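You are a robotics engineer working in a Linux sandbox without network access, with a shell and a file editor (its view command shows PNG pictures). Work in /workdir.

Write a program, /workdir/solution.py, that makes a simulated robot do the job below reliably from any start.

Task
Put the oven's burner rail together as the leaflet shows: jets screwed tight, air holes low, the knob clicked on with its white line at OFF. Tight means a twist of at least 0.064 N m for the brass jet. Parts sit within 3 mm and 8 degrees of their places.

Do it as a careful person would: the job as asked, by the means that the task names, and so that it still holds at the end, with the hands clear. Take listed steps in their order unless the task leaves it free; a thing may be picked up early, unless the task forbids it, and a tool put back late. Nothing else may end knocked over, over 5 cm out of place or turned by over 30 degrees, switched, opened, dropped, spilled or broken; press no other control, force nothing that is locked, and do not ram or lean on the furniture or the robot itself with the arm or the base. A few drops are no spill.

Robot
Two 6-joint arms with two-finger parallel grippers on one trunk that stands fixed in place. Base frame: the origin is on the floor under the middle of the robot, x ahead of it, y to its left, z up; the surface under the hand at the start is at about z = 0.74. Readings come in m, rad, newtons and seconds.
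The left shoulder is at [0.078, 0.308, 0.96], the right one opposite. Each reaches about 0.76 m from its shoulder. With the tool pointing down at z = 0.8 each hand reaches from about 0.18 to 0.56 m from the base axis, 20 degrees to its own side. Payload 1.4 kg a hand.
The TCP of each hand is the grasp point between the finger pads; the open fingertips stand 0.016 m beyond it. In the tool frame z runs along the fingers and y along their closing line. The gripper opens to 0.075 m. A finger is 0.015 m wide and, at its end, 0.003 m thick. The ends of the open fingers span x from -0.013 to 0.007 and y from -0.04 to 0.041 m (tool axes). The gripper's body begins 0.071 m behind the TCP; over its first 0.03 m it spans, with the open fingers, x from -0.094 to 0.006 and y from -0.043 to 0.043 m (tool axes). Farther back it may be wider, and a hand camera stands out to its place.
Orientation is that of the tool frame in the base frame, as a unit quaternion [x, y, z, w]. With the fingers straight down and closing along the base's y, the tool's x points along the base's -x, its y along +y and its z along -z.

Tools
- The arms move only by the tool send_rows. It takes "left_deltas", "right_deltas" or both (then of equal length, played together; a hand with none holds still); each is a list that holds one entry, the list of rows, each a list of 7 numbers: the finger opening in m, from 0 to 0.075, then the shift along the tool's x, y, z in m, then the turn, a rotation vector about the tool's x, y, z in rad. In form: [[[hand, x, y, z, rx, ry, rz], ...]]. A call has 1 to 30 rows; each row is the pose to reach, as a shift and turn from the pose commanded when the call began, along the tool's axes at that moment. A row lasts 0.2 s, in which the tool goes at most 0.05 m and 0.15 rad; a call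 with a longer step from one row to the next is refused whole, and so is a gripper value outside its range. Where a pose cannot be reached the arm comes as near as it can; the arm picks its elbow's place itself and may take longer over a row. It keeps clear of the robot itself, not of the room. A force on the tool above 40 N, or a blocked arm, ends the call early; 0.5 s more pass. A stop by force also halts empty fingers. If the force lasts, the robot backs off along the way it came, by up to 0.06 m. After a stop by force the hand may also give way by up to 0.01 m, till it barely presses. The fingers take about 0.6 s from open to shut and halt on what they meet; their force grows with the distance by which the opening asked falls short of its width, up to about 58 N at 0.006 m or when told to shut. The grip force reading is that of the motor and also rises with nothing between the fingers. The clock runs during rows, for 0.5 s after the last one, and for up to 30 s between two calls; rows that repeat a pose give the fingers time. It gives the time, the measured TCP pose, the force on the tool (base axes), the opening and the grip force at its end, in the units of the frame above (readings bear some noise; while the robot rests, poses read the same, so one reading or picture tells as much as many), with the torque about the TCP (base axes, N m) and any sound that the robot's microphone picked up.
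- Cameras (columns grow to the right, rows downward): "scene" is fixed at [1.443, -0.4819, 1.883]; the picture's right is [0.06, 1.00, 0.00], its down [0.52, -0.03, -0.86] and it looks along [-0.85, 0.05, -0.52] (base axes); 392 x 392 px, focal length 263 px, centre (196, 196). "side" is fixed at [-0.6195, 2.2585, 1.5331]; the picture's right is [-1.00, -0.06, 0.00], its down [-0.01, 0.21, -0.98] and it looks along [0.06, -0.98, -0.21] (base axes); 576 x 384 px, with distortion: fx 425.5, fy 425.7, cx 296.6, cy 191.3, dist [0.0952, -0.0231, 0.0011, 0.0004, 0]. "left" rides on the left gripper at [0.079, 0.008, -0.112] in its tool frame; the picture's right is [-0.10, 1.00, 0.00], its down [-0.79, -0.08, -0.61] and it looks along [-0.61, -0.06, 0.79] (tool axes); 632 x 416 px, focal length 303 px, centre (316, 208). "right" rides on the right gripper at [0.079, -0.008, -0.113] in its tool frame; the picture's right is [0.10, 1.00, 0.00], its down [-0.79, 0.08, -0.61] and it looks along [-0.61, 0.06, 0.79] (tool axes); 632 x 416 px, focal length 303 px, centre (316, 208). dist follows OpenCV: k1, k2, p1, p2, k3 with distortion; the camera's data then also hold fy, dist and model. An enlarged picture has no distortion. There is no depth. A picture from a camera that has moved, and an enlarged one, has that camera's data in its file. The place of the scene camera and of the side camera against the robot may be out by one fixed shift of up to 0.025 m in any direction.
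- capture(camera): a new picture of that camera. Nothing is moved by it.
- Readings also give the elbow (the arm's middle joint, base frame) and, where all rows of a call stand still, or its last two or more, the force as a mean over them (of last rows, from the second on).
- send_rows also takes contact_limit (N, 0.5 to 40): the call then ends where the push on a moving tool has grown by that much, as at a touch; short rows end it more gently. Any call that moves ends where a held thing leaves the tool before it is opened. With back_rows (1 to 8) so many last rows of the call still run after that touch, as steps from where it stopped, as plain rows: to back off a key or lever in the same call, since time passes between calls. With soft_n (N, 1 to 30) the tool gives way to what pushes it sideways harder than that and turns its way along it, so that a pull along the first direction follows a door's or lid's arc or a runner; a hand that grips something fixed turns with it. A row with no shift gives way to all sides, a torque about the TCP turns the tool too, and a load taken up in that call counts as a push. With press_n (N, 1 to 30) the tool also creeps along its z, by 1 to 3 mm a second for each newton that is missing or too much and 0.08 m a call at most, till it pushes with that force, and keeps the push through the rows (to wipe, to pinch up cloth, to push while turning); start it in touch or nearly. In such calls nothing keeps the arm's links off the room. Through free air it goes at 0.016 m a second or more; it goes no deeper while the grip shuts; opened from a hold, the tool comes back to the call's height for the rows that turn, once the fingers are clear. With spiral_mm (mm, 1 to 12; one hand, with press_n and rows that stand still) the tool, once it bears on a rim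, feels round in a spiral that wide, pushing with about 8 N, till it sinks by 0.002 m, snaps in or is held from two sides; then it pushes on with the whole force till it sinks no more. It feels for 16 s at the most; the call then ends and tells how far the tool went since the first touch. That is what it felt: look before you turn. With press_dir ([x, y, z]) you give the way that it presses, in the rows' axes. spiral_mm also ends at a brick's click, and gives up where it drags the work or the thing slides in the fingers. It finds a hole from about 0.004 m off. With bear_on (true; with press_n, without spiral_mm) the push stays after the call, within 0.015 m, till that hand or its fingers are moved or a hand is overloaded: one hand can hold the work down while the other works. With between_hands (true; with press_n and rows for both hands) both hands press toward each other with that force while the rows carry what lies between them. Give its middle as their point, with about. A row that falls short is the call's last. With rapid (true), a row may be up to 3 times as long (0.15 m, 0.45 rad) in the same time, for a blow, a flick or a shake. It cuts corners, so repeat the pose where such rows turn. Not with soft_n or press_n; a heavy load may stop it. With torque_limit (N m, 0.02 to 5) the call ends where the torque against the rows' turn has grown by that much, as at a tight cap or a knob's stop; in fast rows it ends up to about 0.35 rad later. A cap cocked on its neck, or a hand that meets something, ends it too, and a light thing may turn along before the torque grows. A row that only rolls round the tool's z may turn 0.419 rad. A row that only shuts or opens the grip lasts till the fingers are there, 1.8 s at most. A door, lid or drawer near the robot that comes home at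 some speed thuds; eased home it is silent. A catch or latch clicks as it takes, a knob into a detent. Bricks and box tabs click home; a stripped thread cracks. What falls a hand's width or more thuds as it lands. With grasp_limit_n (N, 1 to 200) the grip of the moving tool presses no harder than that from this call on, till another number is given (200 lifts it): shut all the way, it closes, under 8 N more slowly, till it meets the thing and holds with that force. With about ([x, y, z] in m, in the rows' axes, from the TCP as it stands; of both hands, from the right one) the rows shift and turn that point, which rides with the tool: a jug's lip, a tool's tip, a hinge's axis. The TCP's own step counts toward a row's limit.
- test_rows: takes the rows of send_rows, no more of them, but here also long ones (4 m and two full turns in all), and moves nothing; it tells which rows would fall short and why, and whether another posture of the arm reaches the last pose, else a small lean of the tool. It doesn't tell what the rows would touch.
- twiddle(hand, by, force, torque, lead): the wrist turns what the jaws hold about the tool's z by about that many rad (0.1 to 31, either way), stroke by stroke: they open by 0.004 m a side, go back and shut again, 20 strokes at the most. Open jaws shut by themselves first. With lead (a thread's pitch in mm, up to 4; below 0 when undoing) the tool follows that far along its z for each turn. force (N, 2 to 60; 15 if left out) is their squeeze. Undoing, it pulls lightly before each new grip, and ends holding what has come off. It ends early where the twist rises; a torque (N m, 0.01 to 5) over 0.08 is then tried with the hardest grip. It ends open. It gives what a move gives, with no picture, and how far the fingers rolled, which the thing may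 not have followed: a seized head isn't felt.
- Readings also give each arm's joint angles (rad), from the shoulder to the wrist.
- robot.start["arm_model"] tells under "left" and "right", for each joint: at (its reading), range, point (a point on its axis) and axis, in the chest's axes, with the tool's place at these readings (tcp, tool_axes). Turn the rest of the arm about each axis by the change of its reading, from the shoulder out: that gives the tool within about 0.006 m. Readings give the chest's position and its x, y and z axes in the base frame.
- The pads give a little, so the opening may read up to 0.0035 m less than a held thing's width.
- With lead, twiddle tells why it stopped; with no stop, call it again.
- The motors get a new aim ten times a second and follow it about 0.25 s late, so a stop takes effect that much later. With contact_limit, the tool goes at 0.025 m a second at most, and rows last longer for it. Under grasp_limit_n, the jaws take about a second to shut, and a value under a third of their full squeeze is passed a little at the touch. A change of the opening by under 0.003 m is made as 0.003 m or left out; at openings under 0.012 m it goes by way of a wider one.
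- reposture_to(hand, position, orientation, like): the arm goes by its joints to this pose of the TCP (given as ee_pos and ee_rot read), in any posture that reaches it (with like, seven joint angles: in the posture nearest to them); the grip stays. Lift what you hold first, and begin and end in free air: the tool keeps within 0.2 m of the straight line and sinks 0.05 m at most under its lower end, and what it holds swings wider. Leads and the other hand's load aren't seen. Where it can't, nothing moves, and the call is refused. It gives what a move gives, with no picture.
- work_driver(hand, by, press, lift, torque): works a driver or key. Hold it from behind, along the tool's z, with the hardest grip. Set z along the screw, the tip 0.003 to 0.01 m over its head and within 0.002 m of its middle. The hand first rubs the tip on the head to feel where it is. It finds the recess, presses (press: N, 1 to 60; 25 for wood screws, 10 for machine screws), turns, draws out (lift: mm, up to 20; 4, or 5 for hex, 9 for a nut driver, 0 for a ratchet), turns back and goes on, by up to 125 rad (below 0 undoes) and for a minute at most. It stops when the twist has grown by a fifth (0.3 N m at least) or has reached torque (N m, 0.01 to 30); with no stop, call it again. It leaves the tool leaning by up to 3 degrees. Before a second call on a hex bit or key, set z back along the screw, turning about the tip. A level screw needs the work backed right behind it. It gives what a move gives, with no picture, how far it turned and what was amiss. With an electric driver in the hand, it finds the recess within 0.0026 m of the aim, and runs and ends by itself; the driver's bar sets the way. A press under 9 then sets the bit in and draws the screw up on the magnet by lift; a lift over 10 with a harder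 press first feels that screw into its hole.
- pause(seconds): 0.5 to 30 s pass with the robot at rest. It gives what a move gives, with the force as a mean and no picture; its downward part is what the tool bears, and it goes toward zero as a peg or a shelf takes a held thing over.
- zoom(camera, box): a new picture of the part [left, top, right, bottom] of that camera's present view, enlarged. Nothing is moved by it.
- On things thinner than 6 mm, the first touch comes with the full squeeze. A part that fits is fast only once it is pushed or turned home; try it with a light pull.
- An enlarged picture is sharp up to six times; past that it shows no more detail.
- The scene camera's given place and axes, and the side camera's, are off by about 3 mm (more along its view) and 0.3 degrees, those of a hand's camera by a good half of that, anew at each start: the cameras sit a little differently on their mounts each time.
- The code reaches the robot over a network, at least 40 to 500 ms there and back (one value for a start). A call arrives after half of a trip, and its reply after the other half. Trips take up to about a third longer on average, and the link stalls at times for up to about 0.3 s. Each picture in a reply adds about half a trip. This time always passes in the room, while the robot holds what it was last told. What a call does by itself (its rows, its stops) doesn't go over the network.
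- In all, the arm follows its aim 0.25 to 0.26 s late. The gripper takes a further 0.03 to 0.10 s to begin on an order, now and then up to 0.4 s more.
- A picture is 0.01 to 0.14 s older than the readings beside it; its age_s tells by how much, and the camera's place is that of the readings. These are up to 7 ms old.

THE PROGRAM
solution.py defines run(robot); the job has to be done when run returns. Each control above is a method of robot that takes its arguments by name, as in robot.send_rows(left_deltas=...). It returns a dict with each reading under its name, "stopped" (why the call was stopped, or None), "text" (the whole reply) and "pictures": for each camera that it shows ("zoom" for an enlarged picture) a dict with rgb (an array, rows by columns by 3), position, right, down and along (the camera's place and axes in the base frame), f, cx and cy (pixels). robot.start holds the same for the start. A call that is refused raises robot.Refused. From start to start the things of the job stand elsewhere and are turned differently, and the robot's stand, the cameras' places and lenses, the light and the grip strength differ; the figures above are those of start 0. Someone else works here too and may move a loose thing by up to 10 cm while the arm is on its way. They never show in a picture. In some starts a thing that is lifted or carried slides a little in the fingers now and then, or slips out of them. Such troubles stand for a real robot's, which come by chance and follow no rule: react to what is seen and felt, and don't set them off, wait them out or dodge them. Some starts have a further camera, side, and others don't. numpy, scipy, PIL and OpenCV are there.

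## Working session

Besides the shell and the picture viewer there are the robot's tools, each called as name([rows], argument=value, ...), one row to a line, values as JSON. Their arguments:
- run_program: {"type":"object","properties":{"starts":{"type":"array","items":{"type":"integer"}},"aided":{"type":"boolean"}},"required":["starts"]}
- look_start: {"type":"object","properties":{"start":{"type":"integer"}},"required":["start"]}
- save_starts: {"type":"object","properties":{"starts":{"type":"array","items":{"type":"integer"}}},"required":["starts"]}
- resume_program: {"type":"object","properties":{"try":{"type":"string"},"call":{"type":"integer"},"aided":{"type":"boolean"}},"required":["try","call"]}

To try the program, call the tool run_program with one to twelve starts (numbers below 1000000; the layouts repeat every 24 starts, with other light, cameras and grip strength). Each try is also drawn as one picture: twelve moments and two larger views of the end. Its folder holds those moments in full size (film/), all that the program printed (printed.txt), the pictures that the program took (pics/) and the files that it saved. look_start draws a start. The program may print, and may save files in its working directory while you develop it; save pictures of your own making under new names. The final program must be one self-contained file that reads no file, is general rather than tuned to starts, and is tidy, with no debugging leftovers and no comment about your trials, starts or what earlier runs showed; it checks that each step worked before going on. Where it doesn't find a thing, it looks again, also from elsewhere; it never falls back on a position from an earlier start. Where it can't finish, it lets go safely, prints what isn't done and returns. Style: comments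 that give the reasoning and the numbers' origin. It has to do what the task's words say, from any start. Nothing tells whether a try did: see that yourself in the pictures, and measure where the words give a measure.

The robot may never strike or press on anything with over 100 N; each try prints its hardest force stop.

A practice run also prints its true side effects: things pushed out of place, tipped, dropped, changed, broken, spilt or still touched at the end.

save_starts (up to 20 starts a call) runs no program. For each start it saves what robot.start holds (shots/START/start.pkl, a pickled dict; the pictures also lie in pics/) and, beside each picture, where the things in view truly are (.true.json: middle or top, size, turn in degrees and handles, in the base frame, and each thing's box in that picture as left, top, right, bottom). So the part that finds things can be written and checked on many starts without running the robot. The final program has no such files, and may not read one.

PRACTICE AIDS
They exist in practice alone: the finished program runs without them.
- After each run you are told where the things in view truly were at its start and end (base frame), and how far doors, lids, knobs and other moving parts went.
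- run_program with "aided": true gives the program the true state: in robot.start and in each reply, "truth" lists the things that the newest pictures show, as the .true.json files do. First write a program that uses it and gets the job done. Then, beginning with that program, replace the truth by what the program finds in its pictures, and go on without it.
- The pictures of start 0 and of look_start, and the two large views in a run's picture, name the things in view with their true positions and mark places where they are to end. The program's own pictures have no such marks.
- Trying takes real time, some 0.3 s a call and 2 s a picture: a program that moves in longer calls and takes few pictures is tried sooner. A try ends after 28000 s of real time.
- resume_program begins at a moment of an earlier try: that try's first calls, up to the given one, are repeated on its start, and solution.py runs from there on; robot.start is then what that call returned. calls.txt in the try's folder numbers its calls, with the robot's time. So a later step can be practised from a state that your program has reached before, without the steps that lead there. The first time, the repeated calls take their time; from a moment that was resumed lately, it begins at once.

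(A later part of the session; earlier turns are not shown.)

run_program(starts=[229,236,238,239,245,249,253,258,261,264,268,275], aided=true)

```text
start 229: the program ran to its end; ended at 2028 s after 737 calls; force stops 0; side effects: none; picture: runs/047_start229/film.png
truly, at the start (base frame, m): burner rail middle [0.561, 0.132, 0.763], turned -85.0 degrees; long mixer tube middle [0.514, 0.392, 0.777], turned -172.0 degrees; large burner head middle [0.498, -0.112, 0.753], turned 1.0 degrees; short mixer tube middle [0.36, 0.267, 0.765], turned 45.0 degrees; small burner head middle [0.386, 0.078, 0.753], turned -116.0 degrees; long mixer tube middle [0.375, 0.458, 0.777], turned -14.0 degrees; large burner head middle [0.414, -0.053, 0.753], turned -10.0 degrees; brass jet middle [0.406, 0.328, 0.749], turned -1.0 degrees; brass jet middle [0.325, 0.209, 0.749], turned 58.0 degrees; brass jet middle [0.42, 0.238, 0.749], turned -169.0 degrees; gas knob middle [0.353, 0.141, 0.753], turned -176.0 degrees
truly, at the end (base frame, m): burner rail middle [0.561, 0.132, 0.763], turned -85.0 degrees; long mixer tube middle [0.582, 0.219, 0.815], turned 158.0 degrees; large burner head middle [0.598, 0.05, 0.854], turned 20.0 degrees; short mixer tube middle [0.59, 0.135, 0.803], turned -24.0 degrees; small burner head middle [0.59, 0.135, 0.829], turned -82.0 degrees; long mixer tube middle [0.599, 0.05, 0.815], turned -100.0 degrees; large burner head middle [0.583, 0.219, 0.854], turned 25.0 degrees; gas knob middle [0.529, 0.086, 0.783], turned -85.0 degrees; grill bar middle [0.415, 0.605, 0.75], turned -90.0 degrees; grill bar middle [0.415, 0.655, 0.75], turned -90.0 degrees; grill bar middle [0.415, 0.705, 0.75], turned -90.0 degrees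; grease cup middle [0.4, 0.8, 0.758], turned -90.0 degrees
truly, parts that move: mailer tuck flap turns from 90 (shut) to 0 (open) degrees: -0 at the start, -0 to -0 on the way, -0 at the end
The burner rail is put together.
mem 399 mishaps 0 wall 3536 cpu 538

start 236: the program ran to its end; ended at 1668 s after 639 calls; force stops 0; side effects: none; picture: runs/047_start236/film.png
truly, at the start (base frame, m): burner rail middle [0.544, 0.191, 0.763], turned -100.0 degrees; long mixer tube middle [0.311, 0.154, 0.777], turned 64.0 degrees; large burner head middle [0.383, 0.078, 0.753], turned -161.0 degrees; short mixer tube middle [0.344, 0.309, 0.765], turned -25.0 degrees; small burner head middle [0.325, -0.07, 0.753], turned 80.0 degrees; long mixer tube middle [0.527, 0.453, 0.777], turned 28.0 degrees; large burner head middle [0.463, -0.026, 0.753], turned -131.0 degrees; brass jet middle [0.409, 0.361, 0.749], turned -82.0 degrees; brass jet middle [0.475, 0.374, 0.749], turned -120.0 degrees; brass jet middle [0.428, 0.218, 0.749], turned 78.0 degrees; gas knob middle [0.402, 0.164, 0.753], turned 159.0 degrees
truly, at the end (base frame, m): burner rail middle [0.544, 0.191, 0.763], turned -100.0 degrees; long mixer tube middle [0.558, 0.101, 0.815], turned 8.0 degrees; large burner head middle [0.588, 0.268, 0.854], turned -142.0 degrees; short mixer tube middle [0.573, 0.185, 0.803], turned 38.0 degrees; small burner head middle [0.574, 0.185, 0.829], turned -172.0 degrees; long mixer tube middle [0.589, 0.268, 0.815], turned 2.0 degrees; large burner head middle [0.557, 0.101, 0.854], turned -112.0 degrees; brass jet middle [0.589, 0.268, 0.789], turned 77.0 degrees; gas knob middle [0.501, 0.155, 0.783], turned -100.0 degrees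; grill bar middle [0.415, 0.655, 0.75], turned -90.0 degrees; grill bar middle [0.415, 0.705, 0.75], turned -90.0 degrees; grill bar middle [0.415, 0.755, 0.75], turned -90.0 degrees
The burner rail is put together.
mem 400 mishaps 0 wall 2893 cpu 385

start 238: the program ran to its end; ended at 1946 s after 718 calls; force stops 0; side effects: none; picture: runs/047_start238/film.png
truly, at the start (base frame, m): burner rail middle [0.549, 0.167, 0.763], turned -87.0 degrees; long mixer tube middle [0.378, 0.473, 0.777], turned 163.0 degrees; large burner head middle [0.571, -0.085, 0.753], turned 50.0 degrees; short mixer tube middle [0.405, 0.338, 0.765], turned 57.0 degrees; small burner head middle [0.381, -0.138, 0.753], turned -119.0 degrees; long mixer tube middle [0.434, 0.22, 0.777], turned -95.0 degrees; large burner head middle [0.422, -0.021, 0.753], turned 158.0 degrees; brass jet middle [0.35, 0.136, 0.749], turned 169.0 degrees; brass jet middle [0.446, 0.162, 0.749], turned 20.0 degrees; brass jet middle [0.399, 0.176, 0.749], turned 100.0 degrees; gas knob middle [0.418, 0.077, 0.753], turned -172.0 degrees; grill bar middle [0.415, 0.555, 0.75], turned -90.0 degrees; grill bar middle [0.415, 0.605, 0.75], turned -90.0 degrees; grill bar middle [0.415, 0.655, 0.75], turned -90.0 degrees; grease cup middle [0.4, 0.75, 0.758], turned -90.0 degrees; coal grate middle [0.611, 0.555, 0.751], turned -90.0 degrees
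truly, at the end (base frame, m): burner rail middle [0.549, 0.167, 0.763], turned -87.0 degrees; long mixer tube middle [0.584, 0.084, 0.815], turned 120.0 degrees; large burner head middle [0.583, 0.084, 0.854], turned 52.0 degrees; short mixer tube middle [0.578, 0.169, 0.803], turned 45.0 degrees; small burner head middle [0.577, 0.169, 0.829], turned -55.0 degrees; long mixer tube middle [0.574, 0.253, 0.815], turned -91.0 degrees; large burner head middle [0.574, 0.254, 0.854], turned -170.0 degrees; gas knob middle [0.516, 0.122, 0.783], turned -86.0 degrees; grill bar middle [0.415, 0.555, 0.75], turned -90.0 degrees; grill bar middle [0.415, 0.605, 0.75], turned -90.0 degrees; grill bar middle [0.415, 0.655, 0.75], turned -90.0 degrees; grease cup middle [0.4, 0.75, 0.758], turned -90.0 degrees; grease gutter middle [0.335, 0.85, 0.748], turned -90.0 degrees
The burner rail is put together.
mem 400 mishaps 1 wall 3319 cpu 470

start 239: the program ran to its end; ended at 1991 s after 705 calls; force stops 0; side effects: none; picture: runs/047_start239/film.png
truly, at the start (base frame, m): burner rail middle [0.487, 0.225, 0.763], turned -73.0 degrees; long mixer tube middle [0.58, 0.437, 0.777], turned 61.0 degrees; large burner head middle [0.296, 0.019, 0.753], turned -82.0 degrees; short mixer tube middle [0.38, 0.492, 0.765], turned -130.0 degrees; small burner head middle [0.304, -0.071, 0.753], turned -146.0 degrees; long mixer tube middle [0.276, 0.352, 0.777], turned 40.0 degrees; large burner head middle [0.521, -0.02, 0.753], turned 7.0 degrees; brass jet middle [0.337, 0.33, 0.749], turned -139.0 degrees; brass jet middle [0.304, 0.24, 0.749], turned -20.0 degrees; brass jet middle [0.349, 0.282, 0.749], turned 150.0 degrees; gas knob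 middle [0.304, 0.105, 0.753], turned -3.0 degrees; leaflet middle [0.713, 0.203, 0.873], turned -91.0 degrees
truly, at the end (base frame, m): burner rail middle [0.487, 0.225, 0.763], turned -73.0 degrees; long mixer tube middle [0.492, 0.315, 0.815], turned 46.0 degrees; large burner head middle [0.54, 0.151, 0.854], turned 21.0 degrees; short mixer tube middle [0.515, 0.233, 0.803], turned -163.0 degrees; small burner head middle [0.515, 0.234, 0.829], turned -24.0 degrees; long mixer tube middle [0.54, 0.151, 0.815], turned -88.0 degrees; large burner head middle [0.493, 0.315, 0.854], turned 38.0 degrees; brass jet middle [0.492, 0.314, 0.789], turned 133.0 degrees; gas knob middle [0.465, 0.173, 0.783], turned -73.0 degrees; grill bar middle [0.365, 0.655, 0.75], turned -90.0 degrees; grill bar middle [0.365, 0.705, 0.75], turned -90.0 degrees; grill bar middle [0.365, 0.755, 0.75], turned -90.0 degrees; grease cup middle [0.35, 0.85, 0.758], turned -90.0 degrees; coal grate middle [0.561, 0.655, 0.751], turned -90.0 degrees
The burner rail is put together.
mem 403 mishaps 1 wall 3125 cpu 390

start 245: the program ran to its end; ended at 1972 s after 741 calls; force stops 0; side effects: none; picture: runs/047_start245/film.png
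truly, at the start (base frame, m): burner rail middle [0.472, 0.124, 0.763], turned -88.0 degrees; long mixer tube middle [0.285, 0.27, 0.777], turned 107.0 degrees; large burner head middle [0.31, -0.149, 0.753], turned 152.0 degrees; short mixer tube middle [0.353, 0.346, 0.765], turned 169.0 degrees; small burner head middle [0.34, -0.066, 0.753], turned -19.0 degrees; long mixer tube middle [0.486, 0.401, 0.777], turned -58.0 degrees; large burner head middle [0.49, -0.087, 0.753], turned 90.0 degrees; brass jet middle [0.234, 0.171, 0.749], turned -97.0 degrees; brass jet middle [0.3, 0.211, 0.749], turned -157.0 degrees; brass jet middle [0.353, 0.066, 0.749], turned 78.0 degrees; gas knob middle [0.226, -0.093, 0.753], turned -75.0 degrees; leaflet middle [0.666, 0.178, 0.873], turned -91.0 degrees
truly, at the end (base frame, m): burner rail middle [0.472, 0.124, 0.763], turned -88.0 degrees; long mixer tube middle [0.505, 0.04, 0.815], turned -13.0 degrees; large burner head middle [0.505, 0.041, 0.854], turned -118.0 degrees; short mixer tube middle [0.501, 0.125, 0.803], turned 141.0 degrees; small burner head middle [0.502, 0.125, 0.829], turned 42.0 degrees; long mixer tube middle [0.499, 0.21, 0.815], turned -88.0 degrees; large burner head middle [0.499, 0.211, 0.854], turned 122.0 degrees; brass jet middle [0.505, 0.04, 0.789], turned 93.0 degrees; brass jet middle [0.502, 0.125, 0.789], turned 149.0 degrees; brass jet middle [0.5, 0.21, 0.789], turned -114.0 degrees; gas knob middle [0.438, 0.08, 0.783], turned -88.0 degrees; grill bar middle [0.315, 0.555, 0.75], turned -90.0 degrees; grill bar middle [0.315, 0.605, 0.75], turned -90.0 degrees; grill bar middle [0.315, 0.655, 0.75], turned -90.0 degrees; grease cup middle [0.3, 0.75, 0.758], turned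 -90.0 degrees; coal grate middle [0.511, 0.555, 0.751], turned -90.0 degrees
The burner rail is put together.
mem 400 mishaps 1 wall 3358 cpu 483

start 249: the program ran to its end; ended at 2031 s after 778 calls; force stops 0; side effects: none; picture: runs/047_start249/film.png
truly, at the start (base frame, m): burner rail middle [0.465, 0.111, 0.763], turned -67.0 degrees; long mixer tube middle [0.424, 0.383, 0.777], turned -174.0 degrees; large burner head middle [0.296, -0.139, 0.753], turned 109.0 degrees; short mixer tube middle [0.318, 0.283, 0.765], turned 14.0 degrees; small burner head middle [0.34, -0.237, 0.753], turned 52.0 degrees; long mixer tube middle [0.543, 0.336, 0.777], turned -19.0 degrees; large burner head middle [0.433, -0.23, 0.753], turned -16.0 degrees; brass jet middle [0.297, 0.21, 0.749], turned 66.0 degrees; brass jet middle [0.297, -0.018, 0.749], turned -121.0 degrees; brass jet middle [0.314, 0.121, 0.749], turned 124.0 degrees; gas knob middle [0.367, -0.091, 0.753], turned 6.0 degrees; grill bar middle [0.365, 0.505, 0.75], turned -90.0 degrees; grill bar middle [0.365, 0.555, 0.75], turned -90.0 degrees; grill bar middle [0.365, 0.605, 0.75], turned -90.0 degrees; grease cup middle [0.35, 0.7, 0.758], turned -90.0 degrees; coal grate middle [0.561, 0.505, 0.751], turned -90.0 degrees
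truly, at the end (base frame, m): burner rail middle [0.465, 0.111, 0.763], turned -67.0 degrees; long mixer tube middle [0.46, 0.201, 0.815], turned 162.0 degrees; large burner head middle [0.46, 0.202, 0.854], turned 179.0 degrees; short mixer tube middle [0.492, 0.122, 0.803], turned -101.0 degrees; small burner head middle [0.493, 0.121, 0.829], turned 18.0 degrees; long mixer tube middle [0.526, 0.043, 0.815], turned -56.0 degrees; large burner head middle [0.525, 0.043, 0.854], turned -3.0 degrees; gas knob middle [0.449, 0.058, 0.783], turned -67.0 degrees; grill bar middle [0.365, 0.505, 0.75], turned -90.0 degrees; grill bar middle [0.365, 0.555, 0.75], turned -90.0 degrees; grill bar middle [0.365, 0.605, 0.75], turned -90.0 degrees; grease cup middle [0.35, 0.7, 0.758], turned -90.0 degrees; grease gutter middle [0.285, 0.8, 0.748], turned -90.0 degrees; coal grate middle [0.561, 0.505, 0.751], turned -90.0 degrees; table grill middle [0.501, 0.8, 0.792], turned -90.0 degrees
The burner rail is put together.
mem 414 mishaps 3 wall 3761 cpu 629

start 253: the program ran to its end; ended at 2155 s after 761 calls; force stops 1, the hardest at 40 N; side effects: none; picture: runs/047_start253/film.png
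truly, at the start (base frame, m): burner rail middle [0.561, 0.132, 0.763], turned -85.0 degrees; long mixer tube middle [0.514, 0.392, 0.777], turned -172.0 degrees; large burner head middle [0.498, -0.112, 0.753], turned 1.0 degrees; short mixer tube middle [0.36, 0.267, 0.765], turned 45.0 degrees; small burner head middle [0.386, 0.078, 0.753], turned -116.0 degrees; long mixer tube middle [0.375, 0.458, 0.777], turned -14.0 degrees; large burner head middle [0.414, -0.053, 0.753], turned -10.0 degrees; brass jet middle [0.406, 0.328, 0.749], turned -1.0 degrees; brass jet middle [0.325, 0.209, 0.749], turned 58.0 degrees; brass jet middle [0.42, 0.238, 0.749], turned -169.0 degrees; gas knob middle [0.353, 0.141, 0.753], turned -176.0 degrees; leaflet middle [0.759, 0.18, 0.873], turned -90.0 degrees
truly, at the end (base frame, m): burner rail middle [0.561, 0.132, 0.763], turned -85.0 degrees; long mixer tube middle [0.598, 0.05, 0.815], turned 179.0 degrees; large burner head middle [0.598, 0.049, 0.854], turned 5.0 degrees; short mixer tube middle [0.59, 0.135, 0.803], turned 8.0 degrees; small burner head middle [0.59, 0.136, 0.829], turned -52.0 degrees; long mixer tube middle [0.583, 0.219, 0.815], turned -10.0 degrees; large burner head middle [0.583, 0.22, 0.854], turned -5.0 degrees; gas knob middle [0.529, 0.086, 0.783], turned -85.0 degrees; grill bar middle [0.415, 0.605, 0.75], turned -90.0 degrees; grill bar middle [0.415, 0.655, 0.75], turned -90.0 degrees; grill bar middle [0.415, 0.705, 0.75], turned -90.0 degrees; grease cup middle [0.4, 0.8, 0.758], turned -90.0 degrees
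truly, parts that move: mailer tuck flap turns from 90 (shut) to 0 (open) degrees: -0 at the start, -0 to -0 on the way, -0 at the end
The burner rail is put together.
mem 398 mishaps 2 wall 3986 cpu 706

start 258: the program ran to its end; ended at 2212 s after 747 calls; force stops 0; side effects: none; picture: runs/047_start258/film.png
truly, at the start (base frame, m): burner rail middle [0.501, 0.023, 0.763], turned -96.0 degrees; long mixer tube middle [0.367, 0.266, 0.777], turned 160.0 degrees; large burner head middle [0.369, 0.088, 0.753], turned 104.0 degrees; short mixer tube middle [0.333, 0.158, 0.765], turned -8.0 degrees; small burner head middle [0.378, -0.299, 0.753], turned 170.0 degrees; long mixer tube middle [0.355, 0.337, 0.777], turned 144.0 degrees; large burner head middle [0.302, -0.2, 0.753], turned -172.0 degrees; brass jet middle [0.29, 0.17, 0.749], turned -40.0 degrees; brass jet middle [0.276, 0.047, 0.749], turned -39.0 degrees; brass jet middle [0.383, -0.034, 0.749], turned -59.0 degrees; gas knob middle [0.308, -0.024, 0.753], turned 66.0 degrees
truly, at the end (base frame, m): burner rail middle [0.501, 0.023, 0.763], turned -96.0 degrees; long mixer tube middle [0.54, 0.105, 0.815], turned 152.0 degrees; large burner head middle [0.54, 0.104, 0.854], turned 113.0 degrees; short mixer tube middle [0.53, 0.02, 0.803], turned -73.0 degrees; small burner head middle [0.531, 0.02, 0.829], turned 149.0 degrees; long mixer tube middle [0.522, -0.065, 0.815], turned 167.0 degrees; large burner head middle [0.524, -0.065, 0.854], turned -73.0 degrees; gas knob middle [0.461, -0.015, 0.783], turned -96.0 degrees; grill bar middle [0.365, 0.505, 0.75], turned -90.0 degrees; grill bar middle [0.365, 0.455, 0.75], turned -90.0 degrees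; grill bar middle [0.365, 0.555, 0.75], turned -90.0 degrees; grease cup middle [0.35, 0.65, 0.758], turned -90.0 degrees; grease gutter middle [0.285, 0.75, 0.748], turned -90.0 degrees; coal grate middle [0.561, 0.455, 0.751], turned -90.0 degrees; table grill middle [0.501, 0.75, 0.792], turned -90.0 degrees
The burner rail is put together.
mem 399 mishaps 0 wall 3196 cpu 372

start 261: the program ran to its end; ended at 1817 s after 686 calls; force stops 0; side effects: none; picture: runs/047_start261/film.png
truly, at the start (base frame, m): burner rail middle [0.507, 0.074, 0.763], turned 95.0 degrees; long mixer tube middle [0.404, 0.341, 0.777], turned 128.0 degrees; large burner head middle [0.369, -0.08, 0.753], turned 116.0 degrees; short mixer tube middle [0.333, 0.341, 0.765], turned 87.0 degrees; small burner head middle [0.572, -0.146, 0.753], turned 61.0 degrees; long mixer tube middle [0.311, 0.291, 0.777], turned -19.0 degrees; large burner head middle [0.307, 0.062, 0.753], turned 140.0 degrees; brass jet middle [0.502, 0.256, 0.749], turned 92.0 degrees; brass jet middle [0.366, 0.16, 0.749], turned -154.0 degrees; brass jet middle [0.401, 0.081, 0.749], turned -39.0 degrees; gas knob middle [0.292, -0.023, 0.753], turned 48.0 degrees; leaflet middle [0.71, 0.114, 0.873], turned -89.0 degrees; grill bar middle [0.365, 0.505, 0.75], turned -90.0 degrees
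truly, at the end (base frame, m): burner rail middle [0.507, 0.074, 0.763], turned 95.0 degrees; long mixer tube middle [0.484, -0.013, 0.815], turned 88.0 degrees; large burner head middle [0.484, -0.014, 0.854], turned 105.0 degrees; short mixer tube middle [0.476, 0.071, 0.803], turned -30.0 degrees; small burner head middle [0.477, 0.071, 0.829], turned 111.0 degrees; long mixer tube middle [0.469, 0.156, 0.815], turned 59.0 degrees; large burner head middle [0.469, 0.157, 0.854], turned -111.0 degrees; brass jet middle [0.484, -0.013, 0.789], turned 78.0 degrees; brass jet middle [0.477, 0.072, 0.789], turned 51.0 degrees; brass jet middle [0.469, 0.156, 0.789], turned -170.0 degrees; gas knob middle [0.539, 0.12, 0.783], turned 95.0 degrees; grill bar middle [0.365, 0.505, 0.75], turned -90.0 degrees; grill bar middle [0.365, 0.555, 0.75], turned -90.0 degrees; grill bar middle [0.365, 0.605, 0.75], turned -90.0 degrees; grease cup middle [0.35, 0.7, 0.758], turned -90.0 degrees; grease gutter middle [0.285, 0.8, 0.748], turned -90.0 degrees
The burner rail is put together.
mem 414 mishaps 0 wall 2941 cpu 371

start 264: the program ran to its end; ended at 2213 s after 779 calls; force stops 0; side effects: none; picture: runs/047_start264/film.png
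truly, at the start (base frame, m): burner rail middle [0.495, 0.022, 0.763], turned -95.0 degrees; long mixer tube middle [0.425, 0.328, 0.777], turned -103.0 degrees; large burner head middle [0.506, -0.181, 0.753], turned -34.0 degrees; short mixer tube middle [0.314, 0.103, 0.765], turned 172.0 degrees; small burner head middle [0.32, -0.107, 0.753], turned -139.0 degrees; long mixer tube middle [0.334, 0.275, 0.777], turned 107.0 degrees; large burner head middle [0.424, -0.285, 0.753], turned 118.0 degrees; brass jet middle [0.387, 0.069, 0.749], turned -63.0 degrees; brass jet middle [0.334, 0.005, 0.749], turned 71.0 degrees; brass jet middle [0.369, 0.113, 0.749], turned 5.0 degrees; gas knob middle [0.25, 0.064, 0.753], turned -151.0 degrees; grill bar middle [0.365, 0.455, 0.75], turned -90.0 degrees; grill bar middle [0.365, 0.505, 0.75], turned -90.0 degrees; grill bar middle [0.365, 0.555, 0.75], turned -90.0 degrees; grease cup middle [0.35, 0.65, 0.758], turned -90.0 degrees; coal grate middle [0.561, 0.455, 0.751], turned -90.0 degrees
truly, at the end (base frame, m): burner rail middle [0.495, 0.022, 0.763], turned -95.0 degrees; long mixer tube middle [0.532, 0.104, 0.815], turned -125.0 degrees; large burner head middle [0.533, 0.104, 0.854], turned -12.0 degrees; short mixer tube middle [0.524, 0.018, 0.803], turned -152.0 degrees; small burner head middle [0.524, 0.018, 0.829], turned 166.0 degrees; long mixer tube middle [0.517, -0.065, 0.815], turned 159.0 degrees; large burner head middle [0.516, -0.066, 0.854], turned 140.0 degrees; gas knob middle [0.455, -0.017, 0.783], turned -95.0 degrees; grill bar middle [0.365, 0.505, 0.75], turned -90.0 degrees; grill bar middle [0.365, 0.455, 0.75], turned -90.0 degrees; grill bar middle [0.365, 0.555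, 0.75], turned -90.0 degrees; grease cup middle [0.35, 0.65, 0.758], turned -90.0 degrees; grease gutter middle [0.285, 0.75, 0.748], turned -90.0 degrees; coal grate middle [0.561, 0.455, 0.751], turned -90.0 degrees; table grill middle [0.501, 0.75, 0.792], turned -90.0 degrees
The burner rail is put together.
mem 393 mishaps 1 wall 3534 cpu 511

start 268: the program ran to its end; ended at 2281 s after 762 calls; force stops 0; side effects: none; picture: runs/047_start268/film.png
truly, at the start (base frame, m): burner rail middle [0.553, 0.229, 0.763], turned -92.0 degrees; long mixer tube middle [0.4, 0.33, 0.777], turned -70.0 degrees; large burner head middle [0.46, -0.073, 0.753], turned -77.0 degrees; short mixer tube middle [0.458, 0.404, 0.765], turned -165.0 degrees; small burner head middle [0.361, 0.035, 0.753], turned 176.0 degrees; long mixer tube middle [0.383, 0.444, 0.777], turned -75.0 degrees; large burner head middle [0.596, 0.022, 0.753], turned 64.0 degrees; brass jet middle [0.444, 0.305, 0.749], turned -96.0 degrees; brass jet middle [0.36, 0.237, 0.749], turned -67.0 degrees; brass jet middle [0.453, 0.208, 0.749], turned 3.0 degrees; gas knob middle [0.374, 0.13, 0.753], turned -98.0 degrees; grill bar middle [0.415, 0.655, 0.75], turned -90.0 degrees; grill bar middle [0.415, 0.705, 0.75], turned -90.0 degrees; grill bar middle [0.415, 0.755, 0.75], turned -90.0 degrees; grease cup middle [0.4, 0.85, 0.758], turned -90.0 degrees
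truly, at the end (base frame, m): burner rail middle [0.552, 0.229, 0.763], turned -92.0 degrees; long mixer tube middle [0.585, 0.312, 0.815], turned -75.0 degrees; large burner head middle [0.586, 0.313, 0.854], turned -35.0 degrees; short mixer tube middle [0.582, 0.228, 0.803], turned 163.0 degrees; small burner head middle [0.583, 0.228, 0.829], turned -141.0 degrees; long mixer tube middle [0.578, 0.143, 0.815], turned -123.0 degrees; large burner head middle [0.578, 0.143, 0.854], turned 77.0 degrees; brass jet middle [0.579, 0.143, 0.789], turned 117.0 degrees; brass jet middle [0.585, 0.313, 0.789], turned -57.0 degrees; gas knob middle [0.515, 0.188, 0.783], turned -91.0 degrees; grill bar middle [0.415, 0.655, 0.75], turned -90.0 degrees; grill bar middle [0.415, 0.705, 0.75], turned -90.0 degrees; grill bar middle [0.415, 0.755, 0.75], turned -90.0 degrees; grease cup middle [0.4, 0.85, 0.758], turned -90.0 degrees
The burner rail is put together.
mem 399 mishaps 2 wall 3734 cpu 668

start 275: the program ran to its end; ended at 1689 s after 682 calls; force stops 0; side effects: none; picture: runs/047_start275/film.png
truly, at the start (base frame, m): burner rail middle [0.429, 0.154, 0.763], turned -88.0 degrees; long mixer tube middle [0.29, 0.354, 0.777], turned 4.0 degrees; large burner head middle [0.258, 0.023, 0.753], turned 173.0 degrees; short mixer tube middle [0.279, 0.194, 0.765], turned -139.0 degrees; small burner head middle [0.275, -0.088, 0.753], turned -24.0 degrees; long mixer tube middle [0.535, 0.191, 0.777], turned -39.0 degrees; large burner head middle [0.416, -0.074, 0.753], turned -104.0 degrees; brass jet middle [0.292, 0.411, 0.749], turned 71.0 degrees; brass jet middle [0.285, 0.301, 0.749], turned 137.0 degrees; brass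 jet middle [0.278, 0.146, 0.749], turned -69.0 degrees; gas knob middle [0.308, 0.094, 0.753], turned -80.0 degrees; leaflet middle [0.667, 0.202, 0.873], turned -90.0 degrees
truly, at the end (base frame, m): burner rail middle [0.429, 0.154, 0.763], turned -88.0 degrees; long mixer tube middle [0.462, 0.069, 0.815], turned 68.0 degrees; large burner head middle [0.462, 0.069, 0.854], turned -65.0 degrees; short mixer tube middle [0.46, 0.154, 0.803], turned -58.0 degrees; small burner head middle [0.459, 0.154, 0.829], turned -97.0 degrees; long mixer tube middle [0.457, 0.239, 0.815], turned -54.0 degrees; large burner head middle [0.456, 0.239, 0.854], turned -73.0 degrees; brass jet middle [0.456, 0.239, 0.789], turned 81.0 degrees; brass jet middle [0.459, 0.154, 0.789], turned 47.0 degrees; brass jet middle [0.462, 0.069, 0.789], turned 44.0 degrees; gas knob middle [0.394, 0.11, 0.783], turned -88.0 degrees; grill bar middle [0.315, 0.605, 0.75], turned -90.0 degrees; grill bar middle [0.315, 0.655, 0.75], turned -90.0 degrees; grill bar middle [0.315, 0.705, 0.75], turned -90.0 degrees; grease cup middle [0.3, 0.8, 0.758], turned -90.0 degrees; coal grate middle [0.511, 0.605, 0.751], turned -90.0 degrees
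truly, parts that move: mailer tuck flap turns from 90 (shut) to 0 (open) degrees: -0 at the start, -0 to -0 on the way, -0 at the end
The burner rail is put together.
mem 414 mishaps 1 wall 2642 cpu 307
```

```bash
cd /workdir && ls && cat dev/mkfinal.py && cat dev/header.txt && wc -l src/*.py && grep mishap runs/047_start*/dbg.txt | head -40
```

```text
dev
pics
runs
shots
solution.py
src
start0
"""Builds the final solution.py from src/ (no DEBUG lines, with the header)."""
import glob,re,sys
text=open('/workdir/dev/header.txt').read()+''.join(open(f).read() for f in sorted(glob.glob('/workdir/src/*.py')))
text=''.join(l for l in text.splitlines(True) if not re.match(r'\s*DEBUG\(',l))
assert 'DEBUG' not in text
compile(text,'solution.py','exec')
open(sys.argv[1] if len(sys.argv)>1 else '/workdir/solution.py','w').write(text)
print(len(text.splitlines()),'lines; longest',max(map(len,text.splitlines())))
"""Puts the oven's burner rail together, in the leaflet's order: three jets screwed tight, the
mixer tubes (long, short, long) with their air holes low, the burner heads (large, small, large),
and the knob clicked on with its white line at OFF.

Seeing. Each thing has a model of its outline. Colour or a dark bore points to a place, and the
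outline is then fitted to the edges in the hand cameras' pictures.

Moving. The joints are soft and their readings some degrees off. Each sight of the rail therefore
calibrates the arm, and the last millimetres are closed with part and seat in one picture.

Working. Job.run takes the next open step for the first unfinished seat: fetch a part, set it down
to take it a better way, mount it, or screw it tight. Each step checks its result by sight or by
feel. One that fails raises Mishap, and the job goes on from what it then sees.
"""
   219 src/a_geom.py
    89 src/b_shapes.py
   340 src/c_view.py
   306 src/d_arm.py
   116 src/e_world.py
   299 src/f_planner.py
   233 src/g_scout.py
   456 src/h_job.py
  2058 total
runs/047_start238/dbg.txt:659 1805s mishap the arm fell short
runs/047_start239/dbg.txt:641 1827s mishap the knob may be the wrong way round
runs/047_start245/dbg.txt:680 1823s mishap the hand doesn't come to its place
runs/047_start249/dbg.txt:398 1146s mishap the last jet didn't go on
runs/047_start249/dbg.txt:594 1604s mishap stopped in row 13 (left hand): the held thing left the tool; the commanded pose is now the measured one
runs/047_start249/dbg.txt:687 1819s mishap stopped in row 1 (right hand): the held thing left the tool; the commanded pose is now the measured one
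runs/047_start253/dbg.txt:381 1212s mishap the hand doesn't come to its place
runs/047_start253/dbg.txt:720 2060s mishap stopped in row 1 (left hand): the force on the tool passed its limit at 40 N (the readings are from after the stop); the commanded pose is now the measured one
runs/047_start264/dbg.txt:282 844s mishap the middle jet isn't down and tight
runs/047_start268/dbg.txt:52 124s mishap the fingers didn't close on the brass jet as planned
runs/047_start268/dbg.txt:91 281s mishap stopped in row 4 (left hand): the held thing left the tool; the commanded pose is now the measured one
runs/047_start275/dbg.txt:448 1172s mishap stopped in row 6 (left hand): the held thing left the tool; the commanded pose is now the measured one
```

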